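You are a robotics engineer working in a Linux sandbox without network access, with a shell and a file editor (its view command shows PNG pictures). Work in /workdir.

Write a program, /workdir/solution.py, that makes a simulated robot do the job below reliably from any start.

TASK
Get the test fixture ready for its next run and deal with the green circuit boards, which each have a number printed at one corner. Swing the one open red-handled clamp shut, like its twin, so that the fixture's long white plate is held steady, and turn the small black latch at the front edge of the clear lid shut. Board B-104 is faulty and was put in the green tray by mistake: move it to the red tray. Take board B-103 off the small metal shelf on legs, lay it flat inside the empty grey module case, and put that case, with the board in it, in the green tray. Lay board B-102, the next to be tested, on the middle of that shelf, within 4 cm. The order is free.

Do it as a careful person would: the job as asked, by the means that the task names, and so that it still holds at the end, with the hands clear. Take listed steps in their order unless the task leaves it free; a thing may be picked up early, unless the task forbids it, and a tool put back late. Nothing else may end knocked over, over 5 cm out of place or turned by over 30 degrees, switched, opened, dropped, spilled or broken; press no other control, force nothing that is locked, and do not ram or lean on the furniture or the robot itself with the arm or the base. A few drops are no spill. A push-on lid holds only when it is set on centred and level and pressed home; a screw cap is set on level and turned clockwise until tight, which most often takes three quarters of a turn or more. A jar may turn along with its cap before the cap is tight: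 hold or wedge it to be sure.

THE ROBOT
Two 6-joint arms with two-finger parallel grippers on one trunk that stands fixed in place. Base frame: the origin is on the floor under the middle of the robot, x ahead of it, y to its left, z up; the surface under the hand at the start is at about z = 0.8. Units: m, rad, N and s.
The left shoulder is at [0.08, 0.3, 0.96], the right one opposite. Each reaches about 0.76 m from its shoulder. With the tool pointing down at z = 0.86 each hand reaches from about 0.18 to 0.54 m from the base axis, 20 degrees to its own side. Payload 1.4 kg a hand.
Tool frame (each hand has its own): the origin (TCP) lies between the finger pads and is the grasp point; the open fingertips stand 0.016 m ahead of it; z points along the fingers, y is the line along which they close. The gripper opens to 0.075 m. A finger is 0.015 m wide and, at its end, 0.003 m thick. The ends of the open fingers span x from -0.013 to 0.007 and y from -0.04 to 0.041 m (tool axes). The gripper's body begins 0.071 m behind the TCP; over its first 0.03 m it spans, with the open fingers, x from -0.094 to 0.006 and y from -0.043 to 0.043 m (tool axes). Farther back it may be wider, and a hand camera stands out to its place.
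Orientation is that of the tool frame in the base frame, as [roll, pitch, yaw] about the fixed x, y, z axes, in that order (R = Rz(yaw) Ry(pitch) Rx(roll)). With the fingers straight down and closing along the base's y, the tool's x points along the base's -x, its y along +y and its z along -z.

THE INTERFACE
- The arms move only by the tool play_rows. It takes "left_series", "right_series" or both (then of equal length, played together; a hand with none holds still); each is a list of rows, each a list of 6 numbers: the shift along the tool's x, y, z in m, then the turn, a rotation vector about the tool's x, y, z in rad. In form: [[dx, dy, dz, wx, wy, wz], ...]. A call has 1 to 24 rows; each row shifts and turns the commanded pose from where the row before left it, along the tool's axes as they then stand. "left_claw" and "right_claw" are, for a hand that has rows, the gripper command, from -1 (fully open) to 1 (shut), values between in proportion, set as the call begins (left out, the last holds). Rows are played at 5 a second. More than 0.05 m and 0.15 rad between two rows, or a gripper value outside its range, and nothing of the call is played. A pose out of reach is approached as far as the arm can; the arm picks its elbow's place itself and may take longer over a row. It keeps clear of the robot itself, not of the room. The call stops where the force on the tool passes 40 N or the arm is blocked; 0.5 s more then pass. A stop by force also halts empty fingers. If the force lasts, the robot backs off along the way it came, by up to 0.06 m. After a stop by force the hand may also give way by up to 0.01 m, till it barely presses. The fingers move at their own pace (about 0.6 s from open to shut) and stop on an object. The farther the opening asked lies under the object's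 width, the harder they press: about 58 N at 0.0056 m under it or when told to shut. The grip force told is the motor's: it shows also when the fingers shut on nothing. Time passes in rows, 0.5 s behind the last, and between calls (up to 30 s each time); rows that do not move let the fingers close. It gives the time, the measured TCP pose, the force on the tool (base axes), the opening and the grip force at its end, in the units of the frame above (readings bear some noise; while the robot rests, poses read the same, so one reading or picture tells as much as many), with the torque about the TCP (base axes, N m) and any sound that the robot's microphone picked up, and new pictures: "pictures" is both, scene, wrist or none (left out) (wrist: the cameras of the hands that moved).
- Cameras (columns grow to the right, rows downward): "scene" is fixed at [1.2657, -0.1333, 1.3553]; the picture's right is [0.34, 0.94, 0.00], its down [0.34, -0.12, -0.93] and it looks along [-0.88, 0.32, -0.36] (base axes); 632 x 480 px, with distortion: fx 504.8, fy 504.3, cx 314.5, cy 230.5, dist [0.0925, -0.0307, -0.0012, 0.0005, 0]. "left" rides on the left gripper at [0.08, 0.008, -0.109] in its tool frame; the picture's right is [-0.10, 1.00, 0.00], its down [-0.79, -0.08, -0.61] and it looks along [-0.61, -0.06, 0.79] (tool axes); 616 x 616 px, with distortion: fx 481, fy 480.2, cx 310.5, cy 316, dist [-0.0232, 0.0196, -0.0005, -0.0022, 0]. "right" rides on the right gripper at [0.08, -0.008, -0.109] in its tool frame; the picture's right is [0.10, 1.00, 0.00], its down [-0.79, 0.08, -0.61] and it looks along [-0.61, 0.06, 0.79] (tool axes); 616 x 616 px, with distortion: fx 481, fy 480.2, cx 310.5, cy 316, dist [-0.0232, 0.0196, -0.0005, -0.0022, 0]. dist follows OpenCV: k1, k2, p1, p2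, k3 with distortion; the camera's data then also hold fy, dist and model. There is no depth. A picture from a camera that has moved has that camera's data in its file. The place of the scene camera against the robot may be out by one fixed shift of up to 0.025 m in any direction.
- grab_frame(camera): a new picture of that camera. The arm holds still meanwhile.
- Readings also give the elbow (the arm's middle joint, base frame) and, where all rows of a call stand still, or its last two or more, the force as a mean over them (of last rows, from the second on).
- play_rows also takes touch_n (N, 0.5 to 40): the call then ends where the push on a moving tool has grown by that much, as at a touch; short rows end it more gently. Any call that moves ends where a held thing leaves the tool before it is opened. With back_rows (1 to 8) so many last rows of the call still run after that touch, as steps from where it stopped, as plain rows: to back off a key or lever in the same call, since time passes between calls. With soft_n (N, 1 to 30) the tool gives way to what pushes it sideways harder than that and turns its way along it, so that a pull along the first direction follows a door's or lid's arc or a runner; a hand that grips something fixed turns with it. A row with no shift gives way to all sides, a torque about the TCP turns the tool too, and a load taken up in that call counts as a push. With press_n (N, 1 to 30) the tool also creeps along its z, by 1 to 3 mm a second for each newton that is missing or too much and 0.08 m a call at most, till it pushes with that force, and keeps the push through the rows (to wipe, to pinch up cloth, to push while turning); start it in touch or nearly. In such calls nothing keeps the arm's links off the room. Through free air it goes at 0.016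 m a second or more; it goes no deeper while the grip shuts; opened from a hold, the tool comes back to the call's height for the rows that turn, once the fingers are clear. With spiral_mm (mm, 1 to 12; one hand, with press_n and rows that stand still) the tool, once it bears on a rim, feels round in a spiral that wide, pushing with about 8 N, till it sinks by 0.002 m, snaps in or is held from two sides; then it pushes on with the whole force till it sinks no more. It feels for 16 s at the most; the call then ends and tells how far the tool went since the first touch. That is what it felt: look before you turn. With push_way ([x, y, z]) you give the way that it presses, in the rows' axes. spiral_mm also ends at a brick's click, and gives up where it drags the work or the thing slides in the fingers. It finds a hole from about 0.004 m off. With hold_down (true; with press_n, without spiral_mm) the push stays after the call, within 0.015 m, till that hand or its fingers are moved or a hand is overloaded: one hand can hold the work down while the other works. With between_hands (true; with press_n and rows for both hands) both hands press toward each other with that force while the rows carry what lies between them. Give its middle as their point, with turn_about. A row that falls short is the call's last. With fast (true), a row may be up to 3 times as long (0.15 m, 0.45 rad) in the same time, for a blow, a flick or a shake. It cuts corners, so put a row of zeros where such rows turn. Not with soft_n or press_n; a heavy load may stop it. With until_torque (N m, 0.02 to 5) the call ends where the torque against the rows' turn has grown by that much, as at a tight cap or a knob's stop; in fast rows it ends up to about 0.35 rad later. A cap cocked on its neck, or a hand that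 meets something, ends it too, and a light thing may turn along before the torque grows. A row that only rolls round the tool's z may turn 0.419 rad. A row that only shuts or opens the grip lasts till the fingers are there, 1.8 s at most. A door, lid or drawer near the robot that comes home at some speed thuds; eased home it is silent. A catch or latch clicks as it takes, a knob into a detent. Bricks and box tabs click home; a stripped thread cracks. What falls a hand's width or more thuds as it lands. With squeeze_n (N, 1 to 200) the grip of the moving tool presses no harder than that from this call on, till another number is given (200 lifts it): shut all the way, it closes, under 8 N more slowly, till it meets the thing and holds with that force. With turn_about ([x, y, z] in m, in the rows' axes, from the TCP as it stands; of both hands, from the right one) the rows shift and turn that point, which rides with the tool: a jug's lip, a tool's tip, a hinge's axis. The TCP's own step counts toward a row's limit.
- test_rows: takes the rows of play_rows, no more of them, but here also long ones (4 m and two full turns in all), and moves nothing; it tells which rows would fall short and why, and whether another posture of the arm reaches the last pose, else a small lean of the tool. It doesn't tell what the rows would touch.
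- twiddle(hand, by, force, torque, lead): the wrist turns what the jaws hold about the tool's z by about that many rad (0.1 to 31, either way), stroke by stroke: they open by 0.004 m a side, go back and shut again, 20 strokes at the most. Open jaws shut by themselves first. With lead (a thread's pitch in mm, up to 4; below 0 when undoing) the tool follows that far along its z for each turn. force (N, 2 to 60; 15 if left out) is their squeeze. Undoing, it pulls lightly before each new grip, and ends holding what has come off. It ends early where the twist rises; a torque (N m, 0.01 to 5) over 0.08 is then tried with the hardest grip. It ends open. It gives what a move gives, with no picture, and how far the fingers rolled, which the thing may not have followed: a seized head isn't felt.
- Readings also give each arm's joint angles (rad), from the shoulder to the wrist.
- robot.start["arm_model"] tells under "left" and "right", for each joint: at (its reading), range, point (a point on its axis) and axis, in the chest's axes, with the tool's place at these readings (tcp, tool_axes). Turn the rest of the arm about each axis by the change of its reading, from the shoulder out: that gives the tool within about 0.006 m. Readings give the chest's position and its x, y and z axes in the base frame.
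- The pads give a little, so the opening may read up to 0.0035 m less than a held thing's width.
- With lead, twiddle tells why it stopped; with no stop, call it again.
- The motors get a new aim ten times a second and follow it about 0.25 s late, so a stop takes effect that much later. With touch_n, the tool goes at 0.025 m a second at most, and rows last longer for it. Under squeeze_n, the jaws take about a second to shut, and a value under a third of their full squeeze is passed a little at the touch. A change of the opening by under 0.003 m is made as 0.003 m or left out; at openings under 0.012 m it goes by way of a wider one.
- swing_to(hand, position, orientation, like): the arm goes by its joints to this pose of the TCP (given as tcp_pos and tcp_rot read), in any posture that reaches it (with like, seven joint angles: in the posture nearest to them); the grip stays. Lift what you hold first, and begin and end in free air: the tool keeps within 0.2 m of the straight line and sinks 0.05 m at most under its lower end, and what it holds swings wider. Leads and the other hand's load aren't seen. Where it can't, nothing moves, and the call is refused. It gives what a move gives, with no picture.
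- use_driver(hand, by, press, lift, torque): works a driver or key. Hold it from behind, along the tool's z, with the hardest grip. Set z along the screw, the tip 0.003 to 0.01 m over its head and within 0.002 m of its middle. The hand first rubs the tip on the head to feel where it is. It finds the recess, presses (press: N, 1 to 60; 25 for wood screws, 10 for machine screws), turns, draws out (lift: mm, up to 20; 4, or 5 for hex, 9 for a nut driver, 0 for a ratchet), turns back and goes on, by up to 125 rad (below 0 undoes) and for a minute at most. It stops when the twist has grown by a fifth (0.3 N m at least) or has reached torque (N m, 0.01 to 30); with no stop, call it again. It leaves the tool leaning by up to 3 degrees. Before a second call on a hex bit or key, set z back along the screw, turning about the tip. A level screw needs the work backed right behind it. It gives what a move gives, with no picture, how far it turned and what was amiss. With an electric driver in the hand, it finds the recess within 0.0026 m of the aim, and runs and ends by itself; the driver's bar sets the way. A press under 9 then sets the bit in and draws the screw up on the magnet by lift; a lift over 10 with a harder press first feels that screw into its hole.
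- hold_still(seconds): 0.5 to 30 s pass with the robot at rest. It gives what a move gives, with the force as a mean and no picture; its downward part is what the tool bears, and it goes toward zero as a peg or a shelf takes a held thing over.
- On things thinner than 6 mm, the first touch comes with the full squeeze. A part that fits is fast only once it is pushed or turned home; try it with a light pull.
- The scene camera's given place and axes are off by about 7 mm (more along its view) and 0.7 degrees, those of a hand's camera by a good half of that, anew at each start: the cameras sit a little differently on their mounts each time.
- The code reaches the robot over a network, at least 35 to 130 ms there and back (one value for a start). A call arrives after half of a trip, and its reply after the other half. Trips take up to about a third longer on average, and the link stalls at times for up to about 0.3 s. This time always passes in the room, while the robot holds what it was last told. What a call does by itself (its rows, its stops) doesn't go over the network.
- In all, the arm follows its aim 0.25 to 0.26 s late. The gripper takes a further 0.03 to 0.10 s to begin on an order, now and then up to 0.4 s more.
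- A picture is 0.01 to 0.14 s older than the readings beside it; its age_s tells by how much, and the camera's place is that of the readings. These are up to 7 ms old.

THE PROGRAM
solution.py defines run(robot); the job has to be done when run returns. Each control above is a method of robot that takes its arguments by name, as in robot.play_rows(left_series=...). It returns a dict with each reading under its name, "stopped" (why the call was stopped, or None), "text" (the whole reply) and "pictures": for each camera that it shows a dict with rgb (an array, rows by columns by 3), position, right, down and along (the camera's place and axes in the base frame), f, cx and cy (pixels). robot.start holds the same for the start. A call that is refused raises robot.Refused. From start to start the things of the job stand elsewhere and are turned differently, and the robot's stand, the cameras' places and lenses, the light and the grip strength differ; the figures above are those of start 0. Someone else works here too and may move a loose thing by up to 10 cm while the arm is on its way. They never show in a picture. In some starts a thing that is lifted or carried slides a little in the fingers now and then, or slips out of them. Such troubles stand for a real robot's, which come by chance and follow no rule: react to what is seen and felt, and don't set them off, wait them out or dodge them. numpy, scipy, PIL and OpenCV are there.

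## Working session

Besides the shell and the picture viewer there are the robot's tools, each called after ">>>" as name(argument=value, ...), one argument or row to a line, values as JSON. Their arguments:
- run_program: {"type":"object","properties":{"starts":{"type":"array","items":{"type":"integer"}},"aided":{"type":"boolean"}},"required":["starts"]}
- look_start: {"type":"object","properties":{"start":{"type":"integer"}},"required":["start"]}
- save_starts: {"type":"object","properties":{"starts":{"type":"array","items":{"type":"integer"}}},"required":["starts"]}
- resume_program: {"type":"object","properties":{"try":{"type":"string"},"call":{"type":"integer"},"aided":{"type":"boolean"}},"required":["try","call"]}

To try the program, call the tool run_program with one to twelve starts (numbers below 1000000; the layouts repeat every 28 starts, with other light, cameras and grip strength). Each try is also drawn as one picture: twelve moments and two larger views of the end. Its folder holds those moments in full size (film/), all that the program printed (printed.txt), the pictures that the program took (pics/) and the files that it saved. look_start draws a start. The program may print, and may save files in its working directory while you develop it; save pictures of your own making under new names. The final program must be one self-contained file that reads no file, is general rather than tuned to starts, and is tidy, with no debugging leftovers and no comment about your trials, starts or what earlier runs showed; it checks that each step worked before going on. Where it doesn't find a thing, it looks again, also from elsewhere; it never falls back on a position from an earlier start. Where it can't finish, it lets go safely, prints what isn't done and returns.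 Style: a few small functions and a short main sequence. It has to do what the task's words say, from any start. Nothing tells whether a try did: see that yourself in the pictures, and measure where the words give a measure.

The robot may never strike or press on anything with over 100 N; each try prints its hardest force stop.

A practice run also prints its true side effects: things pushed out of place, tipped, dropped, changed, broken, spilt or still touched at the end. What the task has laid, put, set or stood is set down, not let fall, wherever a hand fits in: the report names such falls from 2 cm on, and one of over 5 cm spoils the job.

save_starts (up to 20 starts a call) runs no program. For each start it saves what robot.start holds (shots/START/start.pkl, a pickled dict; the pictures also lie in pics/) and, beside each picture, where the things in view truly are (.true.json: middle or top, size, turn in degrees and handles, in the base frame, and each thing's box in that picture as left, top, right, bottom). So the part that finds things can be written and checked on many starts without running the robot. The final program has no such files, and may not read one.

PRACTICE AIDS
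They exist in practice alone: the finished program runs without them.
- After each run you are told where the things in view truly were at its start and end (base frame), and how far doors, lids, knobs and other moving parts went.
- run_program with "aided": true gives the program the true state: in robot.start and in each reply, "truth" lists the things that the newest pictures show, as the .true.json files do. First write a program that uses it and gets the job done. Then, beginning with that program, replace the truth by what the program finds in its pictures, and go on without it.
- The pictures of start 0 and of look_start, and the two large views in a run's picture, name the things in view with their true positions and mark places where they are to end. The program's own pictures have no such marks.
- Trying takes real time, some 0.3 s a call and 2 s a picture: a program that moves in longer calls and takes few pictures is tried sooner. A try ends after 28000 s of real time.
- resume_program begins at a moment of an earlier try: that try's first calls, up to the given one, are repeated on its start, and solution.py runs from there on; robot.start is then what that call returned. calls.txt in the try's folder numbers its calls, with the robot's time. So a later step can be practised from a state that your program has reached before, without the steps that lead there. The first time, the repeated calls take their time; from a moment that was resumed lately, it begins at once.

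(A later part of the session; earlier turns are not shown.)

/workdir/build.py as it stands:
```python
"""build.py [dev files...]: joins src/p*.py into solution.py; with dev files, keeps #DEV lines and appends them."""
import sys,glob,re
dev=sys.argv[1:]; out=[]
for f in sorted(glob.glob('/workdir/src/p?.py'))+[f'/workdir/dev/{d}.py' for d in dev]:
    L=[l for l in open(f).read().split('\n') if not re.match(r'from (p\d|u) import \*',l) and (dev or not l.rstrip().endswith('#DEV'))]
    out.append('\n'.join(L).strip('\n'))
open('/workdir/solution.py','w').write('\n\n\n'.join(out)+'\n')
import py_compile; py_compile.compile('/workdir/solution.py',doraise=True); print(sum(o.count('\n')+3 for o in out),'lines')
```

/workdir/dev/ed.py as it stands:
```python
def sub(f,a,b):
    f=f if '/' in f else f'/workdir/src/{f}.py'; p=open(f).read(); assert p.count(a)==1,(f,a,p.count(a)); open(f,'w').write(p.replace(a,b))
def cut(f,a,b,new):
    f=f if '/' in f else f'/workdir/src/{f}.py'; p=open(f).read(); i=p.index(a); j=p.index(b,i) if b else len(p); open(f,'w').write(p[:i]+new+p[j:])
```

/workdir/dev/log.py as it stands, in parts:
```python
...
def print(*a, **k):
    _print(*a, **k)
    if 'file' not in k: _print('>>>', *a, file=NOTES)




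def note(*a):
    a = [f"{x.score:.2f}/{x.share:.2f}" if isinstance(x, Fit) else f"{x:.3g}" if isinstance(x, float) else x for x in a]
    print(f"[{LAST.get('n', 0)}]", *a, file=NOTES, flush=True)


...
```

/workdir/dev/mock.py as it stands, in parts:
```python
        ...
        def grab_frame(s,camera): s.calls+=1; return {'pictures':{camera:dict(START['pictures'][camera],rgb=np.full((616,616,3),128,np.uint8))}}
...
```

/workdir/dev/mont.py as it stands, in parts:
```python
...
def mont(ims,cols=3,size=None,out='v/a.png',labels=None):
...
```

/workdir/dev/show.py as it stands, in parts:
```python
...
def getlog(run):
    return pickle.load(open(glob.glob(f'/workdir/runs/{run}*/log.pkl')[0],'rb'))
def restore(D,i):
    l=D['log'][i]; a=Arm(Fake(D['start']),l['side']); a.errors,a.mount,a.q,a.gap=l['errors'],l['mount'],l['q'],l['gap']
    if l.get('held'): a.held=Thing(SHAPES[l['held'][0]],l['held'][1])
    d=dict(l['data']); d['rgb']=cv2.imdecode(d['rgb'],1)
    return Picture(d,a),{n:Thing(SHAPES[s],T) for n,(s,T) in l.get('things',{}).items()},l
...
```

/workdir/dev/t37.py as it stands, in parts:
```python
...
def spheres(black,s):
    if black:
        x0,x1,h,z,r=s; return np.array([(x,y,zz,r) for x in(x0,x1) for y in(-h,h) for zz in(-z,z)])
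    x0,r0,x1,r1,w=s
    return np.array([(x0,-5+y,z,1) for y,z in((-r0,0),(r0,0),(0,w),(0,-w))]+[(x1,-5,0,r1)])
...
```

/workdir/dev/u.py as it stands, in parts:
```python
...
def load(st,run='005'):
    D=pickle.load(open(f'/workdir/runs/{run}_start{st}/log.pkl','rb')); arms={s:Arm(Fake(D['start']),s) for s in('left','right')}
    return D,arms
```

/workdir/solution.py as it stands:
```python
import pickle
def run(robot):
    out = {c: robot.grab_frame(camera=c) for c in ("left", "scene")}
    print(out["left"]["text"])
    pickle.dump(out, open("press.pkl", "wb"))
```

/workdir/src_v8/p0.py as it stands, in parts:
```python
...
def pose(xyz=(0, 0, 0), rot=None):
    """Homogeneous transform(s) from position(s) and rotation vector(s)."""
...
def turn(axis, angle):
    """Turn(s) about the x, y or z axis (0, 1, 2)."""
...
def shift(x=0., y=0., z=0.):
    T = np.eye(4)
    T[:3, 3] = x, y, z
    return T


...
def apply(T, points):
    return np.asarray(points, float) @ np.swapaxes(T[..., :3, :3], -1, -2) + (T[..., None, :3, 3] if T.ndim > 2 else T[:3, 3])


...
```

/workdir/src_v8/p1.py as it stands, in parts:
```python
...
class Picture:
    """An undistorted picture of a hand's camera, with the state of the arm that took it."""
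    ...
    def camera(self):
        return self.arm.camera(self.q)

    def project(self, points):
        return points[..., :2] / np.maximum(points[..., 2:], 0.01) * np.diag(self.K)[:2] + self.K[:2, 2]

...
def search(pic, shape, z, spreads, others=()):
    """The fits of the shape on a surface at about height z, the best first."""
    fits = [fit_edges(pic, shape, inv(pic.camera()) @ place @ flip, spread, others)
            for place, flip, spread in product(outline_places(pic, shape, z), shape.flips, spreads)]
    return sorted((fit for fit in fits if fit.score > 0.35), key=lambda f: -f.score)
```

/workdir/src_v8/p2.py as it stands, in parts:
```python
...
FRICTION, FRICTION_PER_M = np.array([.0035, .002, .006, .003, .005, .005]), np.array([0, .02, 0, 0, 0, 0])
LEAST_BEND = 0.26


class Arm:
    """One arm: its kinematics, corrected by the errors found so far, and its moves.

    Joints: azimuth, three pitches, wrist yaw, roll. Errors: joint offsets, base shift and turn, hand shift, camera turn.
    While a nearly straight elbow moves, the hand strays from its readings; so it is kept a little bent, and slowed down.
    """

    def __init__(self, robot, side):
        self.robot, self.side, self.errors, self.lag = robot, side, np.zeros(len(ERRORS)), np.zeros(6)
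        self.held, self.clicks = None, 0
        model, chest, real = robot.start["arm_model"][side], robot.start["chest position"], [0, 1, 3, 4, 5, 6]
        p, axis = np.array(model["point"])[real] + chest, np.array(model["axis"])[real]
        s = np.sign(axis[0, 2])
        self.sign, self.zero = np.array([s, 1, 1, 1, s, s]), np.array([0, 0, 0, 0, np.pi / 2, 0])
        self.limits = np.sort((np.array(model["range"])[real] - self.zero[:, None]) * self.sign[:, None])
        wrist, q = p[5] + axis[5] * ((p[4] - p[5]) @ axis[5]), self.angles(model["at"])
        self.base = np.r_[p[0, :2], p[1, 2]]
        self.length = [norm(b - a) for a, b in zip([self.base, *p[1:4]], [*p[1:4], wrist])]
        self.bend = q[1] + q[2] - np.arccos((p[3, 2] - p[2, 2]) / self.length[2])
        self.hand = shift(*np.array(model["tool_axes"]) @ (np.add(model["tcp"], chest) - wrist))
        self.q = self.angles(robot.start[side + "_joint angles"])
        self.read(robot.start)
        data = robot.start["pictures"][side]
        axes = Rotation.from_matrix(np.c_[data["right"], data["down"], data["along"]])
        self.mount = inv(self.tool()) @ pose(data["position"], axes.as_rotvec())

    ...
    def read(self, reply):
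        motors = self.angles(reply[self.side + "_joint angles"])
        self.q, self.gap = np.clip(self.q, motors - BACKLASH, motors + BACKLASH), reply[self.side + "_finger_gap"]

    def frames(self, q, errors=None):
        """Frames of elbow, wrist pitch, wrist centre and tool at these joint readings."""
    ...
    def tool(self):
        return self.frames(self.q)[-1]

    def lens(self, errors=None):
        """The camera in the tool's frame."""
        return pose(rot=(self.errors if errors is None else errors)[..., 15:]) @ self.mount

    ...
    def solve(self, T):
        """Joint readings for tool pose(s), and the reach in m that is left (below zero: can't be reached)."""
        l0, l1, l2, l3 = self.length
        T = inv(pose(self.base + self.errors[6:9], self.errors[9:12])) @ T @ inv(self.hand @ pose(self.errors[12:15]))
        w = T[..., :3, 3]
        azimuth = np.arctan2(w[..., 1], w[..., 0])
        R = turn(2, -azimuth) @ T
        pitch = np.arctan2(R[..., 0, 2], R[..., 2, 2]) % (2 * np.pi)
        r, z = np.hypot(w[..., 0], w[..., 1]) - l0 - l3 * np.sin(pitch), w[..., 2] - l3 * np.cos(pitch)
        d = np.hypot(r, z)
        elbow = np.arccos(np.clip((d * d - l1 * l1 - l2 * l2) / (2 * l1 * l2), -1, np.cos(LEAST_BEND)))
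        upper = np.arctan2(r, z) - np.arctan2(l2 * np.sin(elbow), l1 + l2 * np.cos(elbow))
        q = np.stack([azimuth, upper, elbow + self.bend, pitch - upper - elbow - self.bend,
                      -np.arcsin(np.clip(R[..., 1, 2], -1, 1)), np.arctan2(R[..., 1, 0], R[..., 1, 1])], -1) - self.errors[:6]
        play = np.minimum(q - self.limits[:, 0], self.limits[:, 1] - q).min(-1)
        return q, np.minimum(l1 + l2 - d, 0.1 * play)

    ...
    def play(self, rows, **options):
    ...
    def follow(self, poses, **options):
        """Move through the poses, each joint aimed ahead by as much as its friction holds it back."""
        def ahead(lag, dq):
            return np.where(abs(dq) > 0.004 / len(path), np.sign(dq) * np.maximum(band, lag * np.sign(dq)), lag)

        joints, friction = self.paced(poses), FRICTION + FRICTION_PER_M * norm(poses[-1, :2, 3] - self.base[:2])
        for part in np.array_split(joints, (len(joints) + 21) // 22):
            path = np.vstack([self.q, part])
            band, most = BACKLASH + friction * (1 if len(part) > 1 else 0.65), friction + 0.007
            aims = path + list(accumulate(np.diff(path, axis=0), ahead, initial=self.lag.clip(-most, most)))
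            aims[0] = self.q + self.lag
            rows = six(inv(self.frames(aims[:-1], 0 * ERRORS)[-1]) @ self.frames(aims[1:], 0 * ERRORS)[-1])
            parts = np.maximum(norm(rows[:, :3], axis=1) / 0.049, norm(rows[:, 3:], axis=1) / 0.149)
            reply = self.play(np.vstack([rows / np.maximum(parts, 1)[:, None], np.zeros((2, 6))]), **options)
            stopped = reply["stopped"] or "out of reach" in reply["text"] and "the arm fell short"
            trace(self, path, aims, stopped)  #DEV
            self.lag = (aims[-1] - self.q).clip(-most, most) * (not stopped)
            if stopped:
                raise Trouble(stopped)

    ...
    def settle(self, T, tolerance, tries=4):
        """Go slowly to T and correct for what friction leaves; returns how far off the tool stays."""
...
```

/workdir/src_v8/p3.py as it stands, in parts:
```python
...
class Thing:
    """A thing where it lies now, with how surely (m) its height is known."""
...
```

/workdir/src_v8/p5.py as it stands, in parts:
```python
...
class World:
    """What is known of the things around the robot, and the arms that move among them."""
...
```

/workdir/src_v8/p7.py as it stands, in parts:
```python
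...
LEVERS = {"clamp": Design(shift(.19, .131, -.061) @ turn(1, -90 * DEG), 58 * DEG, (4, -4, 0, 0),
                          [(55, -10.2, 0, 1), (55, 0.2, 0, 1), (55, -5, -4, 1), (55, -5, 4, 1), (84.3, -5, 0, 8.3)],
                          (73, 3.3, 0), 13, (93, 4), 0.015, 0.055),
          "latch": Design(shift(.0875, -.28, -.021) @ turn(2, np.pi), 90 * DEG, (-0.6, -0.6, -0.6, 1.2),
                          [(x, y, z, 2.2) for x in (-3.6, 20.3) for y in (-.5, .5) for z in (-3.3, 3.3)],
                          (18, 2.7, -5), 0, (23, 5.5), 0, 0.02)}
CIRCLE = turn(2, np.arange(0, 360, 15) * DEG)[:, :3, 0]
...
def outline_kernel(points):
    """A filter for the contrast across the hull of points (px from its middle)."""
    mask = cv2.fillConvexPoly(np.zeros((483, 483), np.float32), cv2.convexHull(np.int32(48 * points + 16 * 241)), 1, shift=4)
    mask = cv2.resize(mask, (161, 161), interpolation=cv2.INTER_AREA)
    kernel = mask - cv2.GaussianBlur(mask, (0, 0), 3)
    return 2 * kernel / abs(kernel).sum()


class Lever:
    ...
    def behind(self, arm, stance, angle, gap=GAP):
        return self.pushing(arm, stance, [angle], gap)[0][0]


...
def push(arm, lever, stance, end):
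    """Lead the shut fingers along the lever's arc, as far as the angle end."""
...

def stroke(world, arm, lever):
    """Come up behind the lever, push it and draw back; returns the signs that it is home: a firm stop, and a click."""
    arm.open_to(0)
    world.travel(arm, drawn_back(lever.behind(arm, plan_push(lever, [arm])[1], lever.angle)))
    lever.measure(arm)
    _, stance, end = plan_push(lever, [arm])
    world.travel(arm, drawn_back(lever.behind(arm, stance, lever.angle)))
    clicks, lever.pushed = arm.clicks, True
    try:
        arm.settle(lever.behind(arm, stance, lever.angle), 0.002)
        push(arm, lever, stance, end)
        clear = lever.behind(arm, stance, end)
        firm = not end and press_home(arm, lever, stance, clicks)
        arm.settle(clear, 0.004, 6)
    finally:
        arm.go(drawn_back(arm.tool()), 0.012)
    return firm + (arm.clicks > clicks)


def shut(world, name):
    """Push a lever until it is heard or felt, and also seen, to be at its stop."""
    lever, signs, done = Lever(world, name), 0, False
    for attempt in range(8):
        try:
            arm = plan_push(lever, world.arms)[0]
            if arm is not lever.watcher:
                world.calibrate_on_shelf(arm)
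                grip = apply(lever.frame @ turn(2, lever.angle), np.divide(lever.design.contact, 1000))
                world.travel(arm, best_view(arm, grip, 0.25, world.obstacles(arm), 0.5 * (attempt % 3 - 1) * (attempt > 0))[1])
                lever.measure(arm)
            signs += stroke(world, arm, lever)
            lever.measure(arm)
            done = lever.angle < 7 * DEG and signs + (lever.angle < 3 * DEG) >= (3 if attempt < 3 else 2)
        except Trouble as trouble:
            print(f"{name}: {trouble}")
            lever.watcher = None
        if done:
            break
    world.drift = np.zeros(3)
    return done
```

```bash
cd /workdir; cat > dev/t105.py <<'EOF'
from show import *
import re,os
np.set_printoptions(precision=0,suppress=True,linewidth=200)
rows=[]
for d in sorted(glob.glob('/workdir/runs/0[2-4]*_start*')):
    if not os.path.exists(d+'/notes.txt'): continue
    t=[l for l in open(d+'/notes.txt') if ' lever clamp' in l and 'TRUE 58' in l]
    if not t or not os.path.exists(d+'/log.pkl'): continue
    D=pickle.load(open(d+'/log.pkl','rb')); i=int(re.search(r'#(\d+)',t[0]).group(1)); l=D['log'][i]
    s=int(d.split('start')[1]); e=np.array([float(x) for x in re.search(r'err \[(.*)\]',t[0]).group(1).split()])
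    if len(l['errors'])!=18: continue
    rows.append((s%28,s,l['side'][0],e,l['errors']*1000,D['start']['chest position']))
seen=set()
for r in sorted(rows,key=lambda r:r[:2]):
    if r[1] in seen: continue
    seen.add(r[1]); print(r[0],r[1],r[2],'err',r[3],'base',r[4][6:9],'sum x %.0f'%(r[3][0]-r[4][6]),'joints',r[4][:6],'rot',r[4][9:12],np.array(r[5])*1000)
EOF
./py dev/t105.py
```

```text
0 140 l err [ 3. -3.  1.] base [-9.  3.  3.] sum x 12 joints [  2.  12.  -4. -55.  15. -29.] rot [ 2. -7.  0.] [  0.  -0. 960.]
1 253 l err [-1. -5. -0.] base [-4. -0. -0.] sum x 3 joints [ 1. 16. -9.  1. 11.  1.] rot [  4. -12.   0.] [ -0.   0. 960.]
3 115 l err [-10.   9.  -3.] base [-0.  1. -1.] sum x -10 joints [  2.  19. -13.  34. -26.  30.] rot [ 1. -2.  0.] [ -0.   0. 960.]
3 143 l err [-10.   8.  -4.] base [-1.  2. -3.] sum x -9 joints [ -3.  21. -32.  52. -35.  17.] rot [ 1. -1. -0.] [  0.   0. 960.]
3 171 l err [-12.   3.  -3.] base [ 1.  1. -1.] sum x -13 joints [ -7.  -9.   9.  37. -31.  18.] rot [ 0.  0. -0.] [ -0.   0. 960.]
3 199 l err [-5. 10. -4.] base [-1.  2. -1.] sum x -4 joints [ -0.  -5.   1.  38. -35.  40.] rot [-1.  8. -0.] [  0.   0. 960.]
6 118 l err [ 2. -1. -1.] base [1. 3. 2.] sum x 1 joints [  5.   4.   6. -17.  16. -32.] rot [ 2. -5.  0.] [  0.  -0. 960.]
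8 148 l err [-6. -5.  0.] base [3. 2. 1.] sum x -9 joints [  5.  29. -12.  56.  25.  -0.] rot [  1. -13.   0.] [ -0.   0. 960.]
8 176 l err [-15.  -3.   0.] base [ 4.  2. -0.] sum x -19 joints [ 5. 18. -2. 57. 23.  9.] rot [  4. -13.   0.] [  0.   0. 960.]
8 260 l err [-5. -4. -2.] base [ 4.  3. -0.] sum x -8 joints [ 4. 19. -8. 59. 26.  3.] rot [ 3. -9.  0.] [  0.   0. 960.]
9 121 l err [ 1. -5. -1.] base [ 1. -1.  1.] sum x 0 joints [ -3.  18.   4. -26.  -4.  47.] rot [  3. -16.  -0.] [ -0.   0. 960.]
10 178 l err [-1.  0. -2.] base [1. 4. 3.] sum x -2 joints [  6.   9.  -3.  -2.  25. -65.] rot [6. 1. 0.] [  0.   0. 960.]
10 234 l err [ 1.  2. -3.] base [ 0.  3. -0.] sum x 1 joints [  9.   6. -13.   7.  24. -65.] rot [3. 6. 0.] [  0.   0. 960.]
10 262 l err [-1.  2. -2.] base [0. 4. 5.] sum x -1 joints [  7.  10.   4. -10.  26. -68.] rot [ 4. -2.  0.] [ -0.   0. 960.]
11 207 l err [ 2.  5. -2.] base [1. 1. 3.] sum x 1 joints [  7.  31.  -6. -17.   8.  29.] rot [ -1. -21.   0.] [  0.   0. 960.]
12 236 l err [-12.   1.  -1.] base [1. 2. 3.] sum x -13 joints [-2. 29. -4. 59.  3.  1.] rot [  4. -15.  -0.] [ -0.  -0. 960.]
13 181 l err [-5.  7. -3.] base [ 2. -2. -0.] sum x -7 joints [-10.  21.  -4.  27. -70.  29.] rot [  1. -15.  -0.] [ -0.  -0. 960.]
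13 237 l err [-1.  4. -3.] base [ 1. -1.  1.] sum x -3 joints [-13.  31. -18.  31. -64.  23.] rot [  3. -17.  -1.] [ -0.  -0. 960.]
14 238 l err [-6.  2. -0.] base [ 6.  4. -0.] sum x -12 joints [ 8. 11.  0. 44. 29. 31.] rot [ 2. -8.  0.] [  0.   0. 960.]
15 127 l err [ 8. -3. -1.] base [-2.  3.  1.] sum x 10 joints [ -2.   8.  -6. -40.  11.  16.] rot [ 2. -6. -0.] [ -0.   0. 960.]
16 128 l err [-3. -5.  0.] base [2. 2. 2.] sum x -6 joints [ -6.  10.   4.  21.  -3. -23.] rot [ 1. -8. -0.] [  0.   0. 960.]
16 212 l err [-1. -3. -2.] base [2. 1. 0.] sum x -3 joints [  0.  11.  -3.  24.   4. -23.] rot [ 4. -7.  0.] [ -0.  -0. 960.]
17 241 l err [-14.  -6.   0.] base [-4.  2.  2.] sum x -10 joints [ -9.  23. -10.  25.   6.  21.] rot [  0. -12.  -0.] [ -0.  -0. 960.]
18 214 l err [-5.  7. -1.] base [ 1. -1.  0.] sum x -6 joints [  3.  27. -21.  58. -12.  81.] rot [ -2. -12.   0.] [ -0.   0. 960.]
18 242 l err [-6.  7. -2.] base [1. 0. 1.] sum x -7 joints [  2.  17. -18.  52. -15.  81.] rot [ 2. -4.  0.] [  0.  -0. 960.]
19 215 l err [-6. -2. -2.] base [-1.  3.  3.] sum x -5 joints [  4.  17.   0.   7.  17. -54.] rot [  2. -11.   0.] [  0.   0. 960.]
19 271 l err [-2. -3. -3.] base [-1.  4.  3.] sum x -1 joints [  3.  28.  -8.  14.  21. -68.] rot [  2. -20.   0.] [  0.   0. 960.]
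20 132 l err [ -8.   8. -31.] base [0. 0. 0.] sum x -8 joints [0. 0. 0. 0. 0. 0.] rot [0. 0. 0.] [  0.  -0. 960.]
20 300 l err [ 6. -6. -3.] base [-13.   1.   1.] sum x 19 joints [ -4.  25. -20. -68.  20. -18.] rot [  1. -20.  -0.] [ -0.  -0. 960.]
21 133 l err [ 4. -8. -1.] base [2. 2. 2.] sum x 2 joints [ 1. 10. -0. -8. 26. -5.] rot [ 2. -7.  0.] [ -0.  -0. 960.]
22 134 l err [ -7. -12.  -1.] base [2. 1. 1.] sum x -9 joints [-3. 10. 16. 18. 29. -4.] rot [  2. -14.  -0.] [  0.   0. 960.]
23 135 l err [2. 4. 3.] base [-6. -1.  3.] sum x 7 joints [ -3.  15.  -7. -41. -43.  65.] rot [  1. -11.  -0.] [ -0.  -0. 960.]
23 163 l err [2. 4. 0.] base [-5. -3.  5.] sum x 8 joints [ -2.  17. -10. -35. -48.  62.] rot [ 3. -9. -0.] [ -0.   0. 960.]
24 136 l err [-10.   1.   1.] base [6. 1. 1.] sum x -17 joints [  0.  25.  -9.  70. -12.   6.] rot [  2. -14.   0.] [  0.  -0. 960.]
25 277 l err [ 2.  5. -1.] base [0. 1. 3.] sum x 1 joints [  0.  17.  -1. -20. -16. -30.] rot [  4. -12.   0.] [  0.   0. 960.]
26 278 l err [ 1. -4. -4.] base [12.  2.  1.] sum x -11 joints [  6.  21. -11.  53.  39.  41.] rot [ 3. -6.  0.] [ -0.  -0. 960.]
27 139 l err [-13.  -1.  -3.] base [-9.  2.  0.] sum x -4 joints [-5. 19.  1. 16. -8. 16.] rot [  1. -11.  -0.] [ -0.  -0. 960.]
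```

```bash
cd /workdir; cp dev/res.py dev/res_old.py; cat > dev/res.py <<'EOF'
import pickle
RUN, IDX = '041_start300', 57
def restored(robot):
    D = pickle.load(open(f'/workdir/runs/{RUN}/log.pkl', 'rb')); L = D['log'][:IDX + 1]
    class F: start = D['start']
    world = World(F); spy = Spy(robot)
    for arm in world.arms:
        l = [k for k in L if k['side'] == arm.side and 'errors' in k][-1]
        arm.robot, arm.errors, arm.mount = spy, l['errors'], l['mount']
    world.things = {n: Thing(SHAPES[s], T) for n, (s, T) in [k for k in L if 'things' in k][-1]['things'].items()}
    r = spy.hold_still(seconds=0.5)
    for arm in world.arms: arm.read(r)
    world.busy = [a for a in world.arms if a.side == L[-1]['side']]
    return world, L[-1], spy
def run(robot):
    world, l, spy = restored(robot); arm = world.busy[0]; out = []
    def shot(tag):
        r = robot.hold_still(seconds=0.5); arm.read(r)
        out.append(dict(tag=tag, q=arm.q, reply={k: v for k, v in r.items() if k != 'pictures'}, pics={c: robot.grab_frame(camera=c)['pictures'][c] for c in ('left', 'scene')}))
    shot('start')
    T0 = shift(0, 0.025, 0.015) @ arm.tool(); q0 = arm.solve(T0)[0]
    radial = np.array([np.cos(q0[0]), np.sin(q0[0]), 0])
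    for back in (0.08, 0.06, 0.04, 0.025, 0.012, 0.004, -0.004, -0.012, -0.02):
        arm.settle(pose(-back * radial) @ T0, 0.002, 2); shot(back)
    for k in range(3):
        step = inv(arm.tool())[:3, :3] @ radial * 0.003
        r = arm.play([[*step, 0, 0, 0], [0] * 6, [0] * 6]); print([t for t in r['text'].split('\n') if not t.startswith(('right', 'chest'))]); shot(f'raw{k}')
    pickle.dump(out, open('steps.pkl', 'wb'))
EOF
python3 build.py log res
```

```text
1477 lines
```

>>> resume_program(
  try="runs/041_start300",
  call=184,
  aided=true,
)

```text
start 300: the program ran to its end; ended at 378 s after 62 calls; force stops 0; side effects: none; picture: runs/043_start300/film.png
truly, at the start (base frame, m): console-side clamp lever middle [0.78, 0.091, 0.932], turned to 58.0 degrees (shut 0.0, open 58.0); lid latch middle [0.677, -0.366, 0.936], turned to 90.0 degrees (shut 0.0, open 90.0); circuit board middle [0.4, -0.33, 0.813], turned 90.0 degrees; red tray top [0.34, 0.106, 0.803], turned -112.0 degrees; circuit board middle [0.566, -0.064, 0.97], turned 128.0 degrees; grey module case middle [0.425, -0.153, 0.807], turned -62.0 degrees; green tray top [0.4, -0.33, 0.803], turned 90.0 degrees; circuit board middle [0.277, -0.139, 0.809], turned -101.0 degrees; pick-off shelf top [0.59, -0.074, 0.961], turned 90.0 degrees; pass tray middle [0.4, -0.33, 0.811], turned 90.0 degrees; emergency stop button middle [0.51, 0.335, 0.886], slid to 0.0 (shut 0.0, open 0.008); flash button middle [0.502, 0.248, 0.835], slid to -0.0 (shut 0.0, open 0.004); programming plug middle [0.5, 0.195, 0.847], turned 90.0 degrees; reset button middle [0.505, 0.425, 0.867], slid to -0.0 (shut 0.0, open 0.004); start button middle [0.505, 0.465, 0.867], slid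 to -0.0 (shut 0.0, open 0.004); reject tray middle [0.34, 0.106, 0.811], turned -112.0 degrees
truly, at the end (base frame, m): console-side clamp lever middle [0.78, 0.045, 0.955], turned to 1.8 degrees (shut 0.0, open 58.0); lid latch middle [0.677, -0.366, 0.936], turned to 90.0 degrees (shut 0.0, open 90.0); circuit board middle [0.338, 0.11, 0.813], turned 157.0 degrees; red tray top [0.34, 0.106, 0.803], turned -112.0 degrees; circuit board middle [0.399, -0.331, 0.815], turned 0.0 degrees; grey module case middle [0.407, -0.33, 0.811], turned -90.0 degrees; green tray top [0.4, -0.33, 0.803], turned 90.0 degrees; circuit board middle [0.277, -0.139, 0.809], turned -101.0 degrees; pick-off shelf top [0.59, -0.074, 0.961], turned 90.0 degrees; console-side clamp arm middle [0.78, 0.023, 0.915], turned to 0.2 degrees (shut 0.0, open 90.0); programming lead middle [0.622, 0.123, 0.813]; module cover middle [0.57, 0.085, 0.818], turned 93.0 degrees; electronics module middle [0.562, 0.085, 0.81], turned 93.0 degrees; pass tray middle [0.4, -0.33, 0.811], turned 90.0 degrees; circuit board middle [0.792, -0.223, 0.909], turned 90.0 degrees; acrylic fixture lid middle [0.801, -0.231, 0.931], turned to -0.0 degrees (shut 0.0, open 72.0)
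truly, parts that move: console-side clamp lever turns from 0 (shut) to 58 (open) degrees: 58 at the start, 1.8 to 58 on the way, 1.8 at the end; lid latch turns from 0 (shut) to 90 (open) degrees: 90 at the start, 90 to 90 on the way, 90 at the end; emergency stop button slides from 0 (shut) to 8 (open) mm: 0 at the start, 0 to 0 on the way, 0 at the end; flash button slides from 0 (shut) to 4 (open) mm: -0 at the start, -0 to -0 on the way, -0 at the end; reset button slides from 0 (shut) to 4 (open) mm: -0 at the start, -0 to -0 on the way, -0 at the end; start button slides from 0 (shut) to 4 (open) mm: -0 at the start, -0 to -0 on the way, -0 at the end; console-side clamp arm turns from 0 (shut) to 90 (open) degrees: 0.2 at the start, 0.2 to 0.2 on the way, 0.2 at the end; acrylic fixture lid turns from 0 (shut) to 72 (open) degrees: -0 at the start, -0 to -0 on the way, -0 at the end
['time: 372.8', 'left_tcp_pos: [0.8041, 0.0736, 0.9315]', 'left_tcp_rot: [1.595, 0.55, 1.059]', 'left_wrist_force: [11.9, -3.0, -3.3]', 'left_mean force: [-0.66, 0.02, -0.79]', 'left_ft_torque: [0.06, 0.14, -0.01]', 'left_finger_gap: 0.0', 'left_gripper_force: 37.9', 'left_joint angles: [0.293, 1.48, 0.0, 0.428, -0.316, 1.339, -1.026]', 'left_elbow: [0.331, 0.218, 0.9841]', "left joints allow a turn about the tool's z of: [0.873, -0.349]"]
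['time: 375.2', 'left_tcp_pos: [0.8065, 0.0717, 0.9607]', 'left_tcp_rot: [1.548, 0.538, 1.033]', 'left_wrist_force: [-4.8, 1.4, 1.0]', 'left_mean force: [-4.43, 1.03, 2.17]', 'left_ft_torque: [-0.12, -0.11, -0.05]', 'left_finger_gap: 0.0', 'left_gripper_force: 37.7', 'left_joint angles: [0.295, 1.499, 0.0, 0.314, -0.262, 1.34, -1.028]', 'left_elbow: [0.3309, 0.2181, 0.9792]', "left joints allow a turn about the tool's z of: [0.873, 0.0]"]
['time: 377.1', 'left_tcp_pos: [0.8067, 0.0727, 0.9645]', 'left_tcp_rot: [1.541, 0.536, 1.032]', 'left_wrist_force: [-4.4, 0.8, 3.3]', 'left_ft_torque: [-0.05, -0.03, 0.0]', 'left_finger_gap: 0.0', 'left_gripper_force: 38.3', 'left_joint angles: [0.293, 1.501, 0.0, 0.3, -0.257, 1.34, -1.028]', 'left_elbow: [0.331, 0.2181, 0.9781]', 'left hand out of reach, approached as far as the arm can: row 1 (row 1: the arm is stretched; short by 0.003 m and 0.0 rad)', "left joints allow a turn about the tool's z of: [0.873, 0.0]"]
```

```bash
cd /workdir; cat > dev/t106.py <<'EOF'
from show import *
from p7 import *
np.set_printoptions(precision=1,suppress=True,linewidth=200)
D=getlog('041_start300'); pic,_,l=restore(D,57); arm=pic.arm; n,F,ang,F0=l['lever']
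S=pickle.load(open(f'/workdir/runs/{sys.argv[1]}/steps.pkl','rb'))
d=LEVERS['clamp']; spheres=np.divide(d.spheres,1000); angle=1.8*DEG; ims=[];lab=[]
for o in S:
    arm.q=o['q']; p=Picture(o['pics']['left'],arm)
    key = np.clip(p.rgb / p.white @ d.key[:3] + d.key[3], 0, 1).astype(np.float32)
    centres = apply(inv(p.camera()) @ F @ turn(2, angle), spheres[:, :3]); middle=centres.mean(0)
    window = cv2.getRectSubPix(key, (301, 301), tuple(p.project(middle)))
    aside = np.moveaxis(np.mgrid[-70:71, -70:71][::-1], 0, -1) / np.diag(p.K)[:2] * middle[2]
    best=[]
    for depth in np.arange(-25,36,2)/1000:
        away = middle / norm(middle) * depth
        rim = p.project(centres + away + CIRCLE[:, None] * spheres[:, 3:]).reshape(-1, 2) - p.project(middle)
        b=max([(s.max(),t,aside.reshape(-1,2)[s.argmax()]) for t in (-.06,0,.06) for s in [cv2.matchTemplate(window, outline_kernel(rim @ turn(2, t)[:2, :2]), cv2.TM_CCORR)]],key=lambda f:f[0])
        best.append((b[0],depth,away+(*(b[2]*(1+depth/norm(middle))),0)))
    s,dep,off=max(best,key=lambda b:b[0]); F2=pose(p.camera()[:3,:3]@off)@F
    print(o['tag'],'bend %.2f'%(arm.q[2]-arm.bend),'score %.2f'%s,'shift',(F2-F)[:3,3]*1000,'tip in lever',apply(inv(F2@turn(2,angle))@arm.tool(),np.array([0,0,.016]))*1000,'tcp',np.array(o['reply']['left_tcp_pos'])*1000,'raw',arm.frames(arm.q,0*ERRORS)[-1][:3,3]*1000)
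    ims.append(cv2.resize(o['pics']['scene']['rgb'][290:450,410:570,::-1],None,fx=2,fy=2,interpolation=cv2.INTER_CUBIC)); lab.append(o['tag'])
mont(ims[:12],4,labels=lab[:12])
EOF
./py dev/t106.py 043_start300
```

```text
start bend 0.25 score 0.45 shift [ 16.8 -11.3   3.2] tip in lever [62.3  7.1 13. ] tcp [795.5  49.7 937.7] raw [796.1  50.8 937.2]
0.08 bend 1.23 score 0.58 shift [ 1.4 -2.6  0.1] tip in lever [82.8 45.5 74.5] tcp [717.3  99.8 953.8] raw [716.6  98.6 953.6]
0.06 bend 1.08 score 0.59 shift [ 2.2 -4.1  1.4] tip in lever [72.9 42.7 55.5] tcp [736.7  95.4 945.2] raw [736.3  94.1 945.3]
0.04 bend 0.92 score 0.51 shift [ 2.8 -3.7  1.8] tip in lever [77.5 36.1 37. ] tcp [756.4  89.3 950. ] raw [756.2  88.2 950.2]
0.025 bend 0.76 score 0.52 shift [ 11.5 -21.7   4. ] tip in lever [77.3 49.5 30.7] tcp [771.8  84.6 951.9] raw [771.6  83.5 951.7]
0.012 bend 0.62 score 0.42 shift [ 16.5 -31.7   2.3] tip in lever [80.2 55.7 23.6] tcp [784.4  80.4 952.6] raw [784.   79.8 952.5]
0.004 bend 0.50 score 0.38 shift [ 3.3 -0.8  3.2] tip in lever [73.6 22.6  3.3] tcp [791.5  78.4 947.4] raw [791.5  77.5 948. ]
-0.004 bend 0.37 score 0.34 shift [ 7.9 -3.6  3. ] tip in lever [71.6 23.3  0.9] tcp [798.9  75.4 945.7] raw [798.8  75.3 945.8]
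-0.012 bend 0.29 score 0.43 shift [ 16.4 -13.3   3.9] tip in lever [77.9 31.8  6.3] tcp [802.2  74.1 952.5] raw [802.2  74.3 952.6]
-0.02 bend 0.30 score 0.37 shift [13.7 -8.   3. ] tip in lever [73.1 26.8  4. ] tcp [801.7  74.5 947.3] raw [801.6  74.4 947.1]
raw0 bend 0.20 score 0.24 shift [ 28.4 -24.   11.4] tip in lever [44.7 43.1 15.7] tcp [803.8  73.6 927.7] raw [803.9  73.8 927.3]
raw1 bend 0.06 score 0.48 shift [ 11.2 -13.3   2.5] tip in lever [91.6 30.2 -2.8] tcp [806.7  72.7 964.5] raw [806.9  72.9 964.7]
raw2 bend 0.06 score 0.48 shift [ 11.2 -13.3   2.5] tip in lever [91.6 30.2 -2.8] tcp [806.7  72.7 964.6] raw [806.9  72.9 964.7]
```

View /workdir/v/a.png

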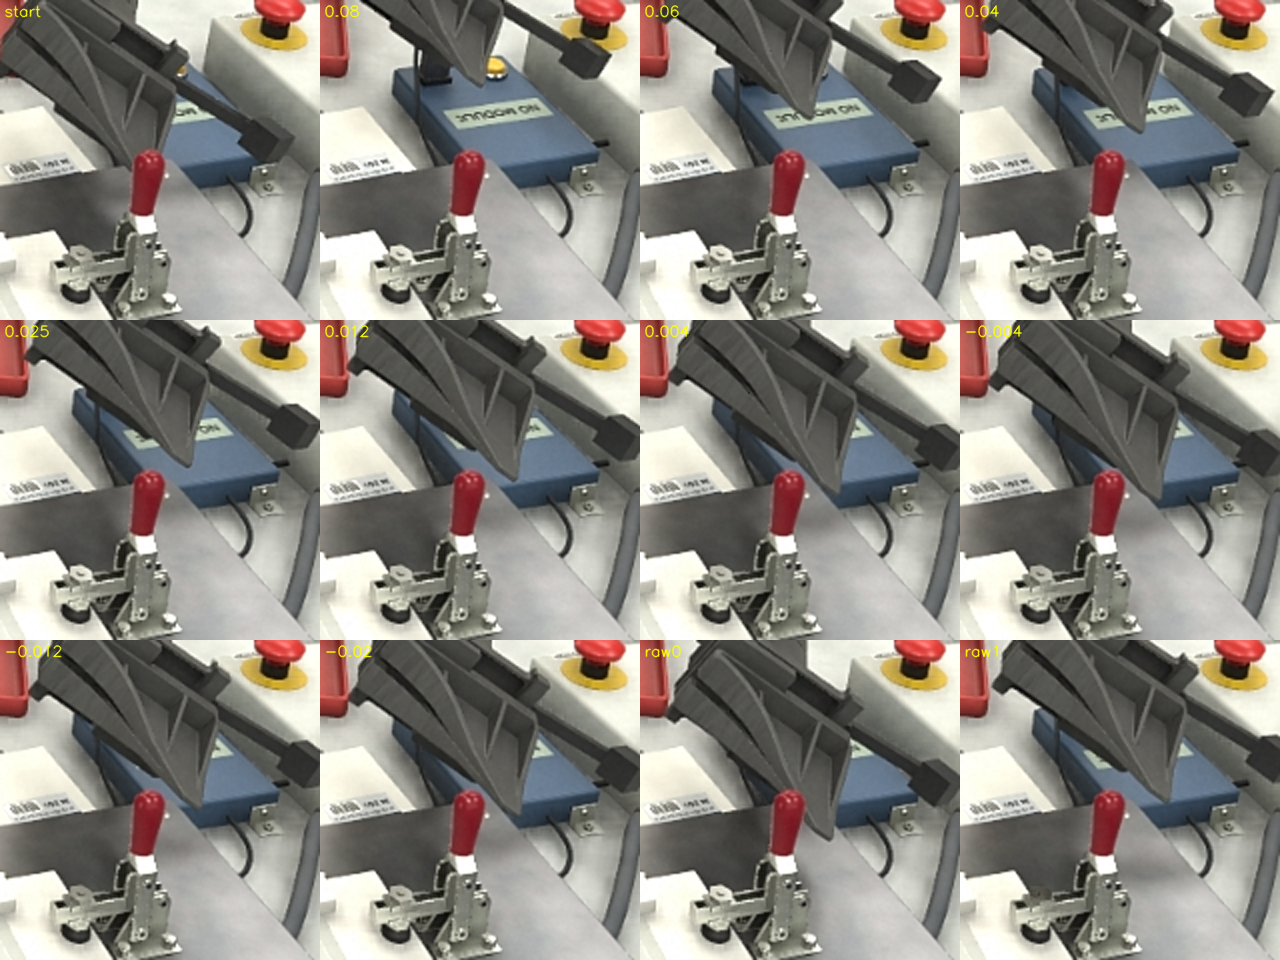

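```bash
cd /workdir; cat > dev/t107.py <<'EOF'
from show import *
from p7 import *
from scipy.sparse import lil_matrix
np.set_printoptions(precision=1,suppress=True,linewidth=200)
D=getlog('041_start300'); pic,_,l=restore(D,57); arm=pic.arm
S=pickle.load(open(f'/workdir/runs/{sys.argv[1]}/steps.pkl','rb'))
P=[];tags=[]
for o in S:
    arm.q=o['q']; P.append(Picture(o['pics']['left'],arm)); tags.append(o['tag'])
C=np.array([p.camera() for p in P]); K=P[0].K
sift=cv2.SIFT_create(3000,contrastThreshold=0.02); F=[]
for p in P:
    m=cv2.erode((p.free>0).astype(np.uint8),np.ones((15,15),np.uint8))
    k,d=sift.detectAndCompute(cv2.cvtColor(p.rgb.astype(np.uint8),cv2.COLOR_RGB2GRAY),m); F.append((np.array([x.pt for x in k]),d))
bf=cv2.BFMatcher(); ref=4; tracks={}
for j in range(len(P)):
    if j==ref: continue
    ms=[a for a,b in bf.knnMatch(F[ref][1],F[j][1],k=2) if a.distance<0.7*b.distance]
    a=F[ref][0][[m.queryIdx for m in ms]]; b=F[j][0][[m.trainIdx for m in ms]]
    E,inl=cv2.findEssentialMat(a,b,K,cv2.RANSAC,0.999,0.8)
    for m,i in zip(ms,inl.ravel()):
        if i and norm(F[ref][0][m.queryIdx]-F[j][0][m.trainIdx])<150: tracks.setdefault(m.queryIdx,{})[j]=F[j][0][m.trainIdx]
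tracks={k:v for k,v in tracks.items() if len(v)>=5}; print(len(tracks),'tracks')
keys=list(tracks); rays=np.c_[(F[ref][0][keys]-K[:2,2])/np.diag(K)[:2],np.ones(len(keys))]
obs=[(i,j,uv) for i,k in enumerate(keys) for j,uv in tracks[k].items()]; I=np.array([o[0] for o in obs]); J=np.array([o[1] for o in obs]); UV=np.array([o[2] for o in obs])
n=len(P); w=np.array([[1/0.0007]*3+[1/0.01]*3 if t in (0.08,0.06,0.04,0.025) else [1/0.05]*3+[1/0.2]*3 for t in tags])
def cams(x):
    d=x[:6*n].reshape(n,6); T=pose(rot=d[:,3:])@C; T[:,:3,3]=C[:,:3,3]+d[:,:3]; return T
def f(x):
    T=cams(x); R=(inv(T)@T[ref])[J]; X=np.einsum('nij,nj->ni',R[:,:3,:3],rays[I])+R[:,:3,3]*x[6*n:][I,None]
    return np.r_[((X[:,:2]/X[:,2:]*np.diag(K)[:2]+K[:2,2])-UV).ravel()*2,(x[:6*n].reshape(n,6)*w).ravel()]
x0=np.r_[np.zeros(6*n),np.full(len(keys),2.)]
r=least_squares(f,x0,loss='soft_l1',x_scale=np.r_[np.full(6*n,.003),np.full(len(keys),.3)],max_nfev=40)
print('median res',np.median(abs(r.fun))/2,'inv depth pct',np.percentile(r.x[6*n:],[5,25,50,75,95]))
T=cams(r.x); tip=apply(inv(arm.lens()),np.array([0,0,.016]))
for t,p,a,b,d in zip(tags,P,T,C,r.x[:6*n].reshape(n,6)):
    az=p.q[0]; B=turn(2,az)[:3,:3]
    print(t,'bend %.2f'%(p.q[2]-arm.bend),'tip true-model (radial,tang,up)',(apply(a,tip)-apply(b,tip))@B*1000,'rot deg',d[3:]@B/DEG,'tip',apply(a,tip)*1000)
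EOF
./py dev/t107.py 043_start300
```

```text
99 tracks
median res 0.1503249107881004 inv depth pct [0.5 0.6 0.6 2.4 6.5]
start bend 0.25 tip true-model (radial,tang,up) [-12.9   0.1   0.1] rot deg [-0.  -0.  -0.1] tip [782.2  43.6 960.3]
0.08 bend 1.23 tip true-model (radial,tang,up) [-0.2  0.   0.9] rot deg [ 0.  -0.1 -0. ] tip [717.   86.7 977.4]
0.06 bend 1.08 tip true-model (radial,tang,up) [ 0.1 -0.3  0. ] rot deg [-0. -0. -0.] tip [736.9  81.8 968. ]
0.04 bend 0.92 tip true-model (radial,tang,up) [ 0.1 -0.1 -0.2] rot deg [ 0. -0.  0.] tip [756.3  76.1 972.9]
0.025 bend 0.76 tip true-model (radial,tang,up) [-0.3  0.2 -0.1] rot deg [-0.  -0.1 -0. ] tip [770.9  71.9 974.7]
0.012 bend 0.62 tip true-model (radial,tang,up) [-0.5  0.2 -0.9] rot deg [-0.  0.  0.] tip [782.7  68.2 974.8]
0.004 bend 0.50 tip true-model (radial,tang,up) [-2.2  0.2 -1.8] rot deg [-0.   0.1 -0. ] tip [788.5  66.5 969.2]
-0.004 bend 0.37 tip true-model (radial,tang,up) [-6.3  0.3 -1.3] rot deg [-0.   0.1 -0. ] tip [791.6  65.7 967.6]
-0.012 bend 0.29 tip true-model (radial,tang,up) [-11.6   0.5  -1.3] rot deg [-0.1  0.  -0. ] tip [789.5  66.4 974.5]
-0.02 bend 0.30 tip true-model (radial,tang,up) [-10.9   0.1  -1. ] rot deg [-0.1  0.  -0. ] tip [789.8  65.9 969.1]
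raw0 bend 0.20 tip true-model (radial,tang,up) [-19.3   0.   -1.3] rot deg [-0.   0.1 -0. ] tip [784.5  67.6 948.5]
raw1 bend 0.06 tip true-model (radial,tang,up) [-5.7  0.8 -0.7] rot deg [-0.  0.  0.] tip [799.2  63.8 987.4]
raw2 bend 0.06 tip true-model (radial,tang,up) [-5.5  0.6 -0.7] rot deg [-0.  0. -0.] tip [799.3  63.5 987.4]
```

```bash
cd /workdir; cat > /tmp/e1.py <<'EOF'
from ed import *
sub('p2','LEAST_BEND = 0.26\n','LEAST_BEND, LOCKED_BEND = 0.26, 0.06\n')
sub('p2','''    While a nearly straight elbow moves, the hand strays from its readings; so it is kept a little bent, and slowed down.
''','''    While a nearly straight elbow moves, the hand strays from its readings; so it is kept a little bent, and slowed down,
    or else locked at its stop, for the last bit of reach.
''')
sub('p2','self.held, self.clicks = None, 0','self.held, self.clicks, self.locked = None, 0, False')
sub('p2','''        upper = np.arctan2(r, z)''','''        elbow = np.where(self.locked, LOCKED_BEND + self.errors[2], elbow)
        upper = np.arctan2(r, z)''')
sub('p2','''            parts = np.maximum(norm(rows''','''            rows[:, :3] += 0.002 * self.locked * turn(2, self.q[0])[:3, 0] @ self.tool()[:3, :3]
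            parts = np.maximum(norm(rows''')
sub('p2','''or "out of reach" in reply["text"] and "the arm''','''or "out of reach" in reply["text"] and not self.locked and "the arm''')
sub('p7','''def stroke(world, arm, lever):
    """Come up behind the lever, push it and draw back; returns the signs that it is home: a firm stop, and a click."""''','''def stroke(world, arm, lever, stretch):
    """Come up behind the lever, push it and draw back; returns the signs that it is home: a firm stop, and a click.

    With stretch, a lever at the very edge of the arm's reach is pushed with the elbow locked.
    """''')
sub('p7','''        arm.settle(lever.behind(arm, stance, lever.angle), 0.002)
        push(''','''        if stretch and arm.solve(lever.behind(arm, stance, lever.angle))[1] < 0.01:
            arm.go(lever.behind(arm, stance, lever.angle, 2 * GAP), 0.006)
            arm.locked = True
            note("LOCKED")  #DEV
        arm.settle(lever.behind(arm, stance, lever.angle), 0.002)
        push(''')
sub('p7','''    finally:
        arm.go(drawn''','''    finally:
        arm.locked = False
        arm.go(drawn''')
sub('p7','signs += stroke(world, arm, lever)','signs += stroke(world, arm, lever, attempt % 2 and not signs)')
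EOF
PYTHONPATH=dev python3 /tmp/e1.py
python3 - <<'EOF'
s=open('/workdir/dev/res.py').read()
s=s[:s.index('def run(robot)')].replace("'041_start300', 57","'041_start300', 51")+'''def run(robot):
    world, l, spy = restored(robot)
    try: print(shut(world, 'clamp'))
    finally: pickle.dump(dict(log=LOG, trace=TRACE, start=pickle.load(open(f'/workdir/runs/{RUN}/log.pkl', 'rb'))['start']), open('log.pkl', 'wb'))
'''
open('/workdir/dev/res.py','w').write(s)
EOF
grep -nE "^\[13[3-9]\]" runs/041_start300/notes.txt | cut -c1-200; python3 build.py log res
```

```text
80:[135] look#50 r case | case 0.72/0.65[ 6.3 -4.   2. ]0.0
81:[137] look#51 r green tray | green tray 0.59/0.44[ 5.7 -3.3  0. ]0.2 | case 0.72/0.55[ 4.8 -3.5  1. ]0.2
82:[137] push option left 2.93 [-18.   84.   90.   11.5] [27.9 26.3 21.5 19.4] [18.4 23.6  9.1] [4.2 2.6 0.1 0.1]
83:[137] push option right 32.5 [-24.   84.  -15.   11.5] [-109.6  -78.6  -40.   -35.7] [-99. -99. -99.] [26.5 22.  20.3 20.3]
1478 lines
```

>>> resume_program(
  try="runs/041_start300",
  call=137,
  aided=true,
)

```text
start 300: the program ran to its end; ended at 532 s after 163 calls; force stops 0; side effects: none; picture: runs/044_start300/film.png
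truly, at the start (base frame, m): console-side clamp lever middle [0.78, 0.091, 0.932], turned to 58.0 degrees (shut 0.0, open 58.0); lid latch middle [0.677, -0.366, 0.936], turned to 90.0 degrees (shut 0.0, open 90.0); circuit board middle [0.4, -0.33, 0.813], turned 90.0 degrees; red tray top [0.34, 0.106, 0.803], turned -112.0 degrees; circuit board middle [0.566, -0.064, 0.97], turned 128.0 degrees; grey module case middle [0.425, -0.153, 0.807], turned -62.0 degrees; green tray top [0.4, -0.33, 0.803], turned 90.0 degrees; circuit board middle [0.277, -0.139, 0.809], turned -101.0 degrees; pick-off shelf top [0.59, -0.074, 0.961], turned 90.0 degrees; pass tray middle [0.4, -0.33, 0.811], turned 90.0 degrees; emergency stop button middle [0.51, 0.335, 0.886], slid to 0.0 (shut 0.0, open 0.008); flash button middle [0.502, 0.248, 0.835], slid to -0.0 (shut 0.0, open 0.004); programming plug middle [0.5, 0.195, 0.847], turned 90.0 degrees; reset button middle [0.505, 0.425, 0.867], slid to -0.0 (shut 0.0, open 0.004); start button middle [0.505, 0.465, 0.867], slid to -0.0 (shut 0.0, open 0.004); reject tray middle [0.34, 0.106, 0.811], turned -112.0 degrees
truly, at the end (base frame, m): console-side clamp lever middle [0.78, 0.045, 0.955], turned to 1.8 degrees (shut 0.0, open 58.0); lid latch middle [0.677, -0.366, 0.936], turned to 90.0 degrees (shut 0.0, open 90.0); circuit board middle [0.338, 0.11, 0.813], turned 157.0 degrees; red tray top [0.34, 0.106, 0.803], turned -112.0 degrees; circuit board middle [0.399, -0.331, 0.815], turned 0.0 degrees; grey module case middle [0.407, -0.33, 0.811], turned -90.0 degrees; green tray top [0.4, -0.33, 0.803], turned 90.0 degrees; circuit board middle [0.277, -0.139, 0.809], turned -101.0 degrees; pick-off shelf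 top [0.59, -0.074, 0.961], turned 90.0 degrees; console-side clamp arm middle [0.78, 0.023, 0.915], turned to 0.2 degrees (shut 0.0, open 90.0); programming lead middle [0.622, 0.123, 0.813]; module cover middle [0.57, 0.085, 0.818], turned 93.0 degrees; electronics module middle [0.562, 0.085, 0.81], turned 93.0 degrees; programming plug middle [0.5, 0.195, 0.847], turned 90.0 degrees; pass tray middle [0.4, -0.33, 0.811], turned 90.0 degrees; emergency stop button middle [0.51, 0.335, 0.886], slid to 0.0 (shut 0.0, open 0.008)
truly, parts that move: console-side clamp lever turns from 0 (shut) to 58 (open) degrees: 58 at the start, 1.4 to 58 on the way, 1.8 at the end; lid latch turns from 0 (shut) to 90 (open) degrees: 90 at the start, 90 to 90 on the way, 90 at the end; emergency stop button slides from 0 (shut) to 8 (open) mm: 0 at the start, 0 to 0 on the way, 0 at the end; flash button slides from 0 (shut) to 4 (open) mm: -0 at the start, -0 to -0 on the way, -0 at the end; reset button slides from 0 (shut) to 4 (open) mm: -0 at the start, -0 to -0 on the way, -0 at the end; start button slides from 0 (shut) to 4 (open) mm: -0 at the start, -0 to -0 on the way, -0 at the end; console-side clamp arm turns from 0 (shut) to 90 (open) degrees: 88 at the start, 0.1 to 88 on the way, 0.2 at the end; air regulator knob turns from 0 (shut) to 270 (open) degrees: 225 at the start, 225 to 225 on the way, 225 at the end
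clamp: stopped in row 3 (left hand): the arm was blocked; the commanded pose is now the measured one
True
```

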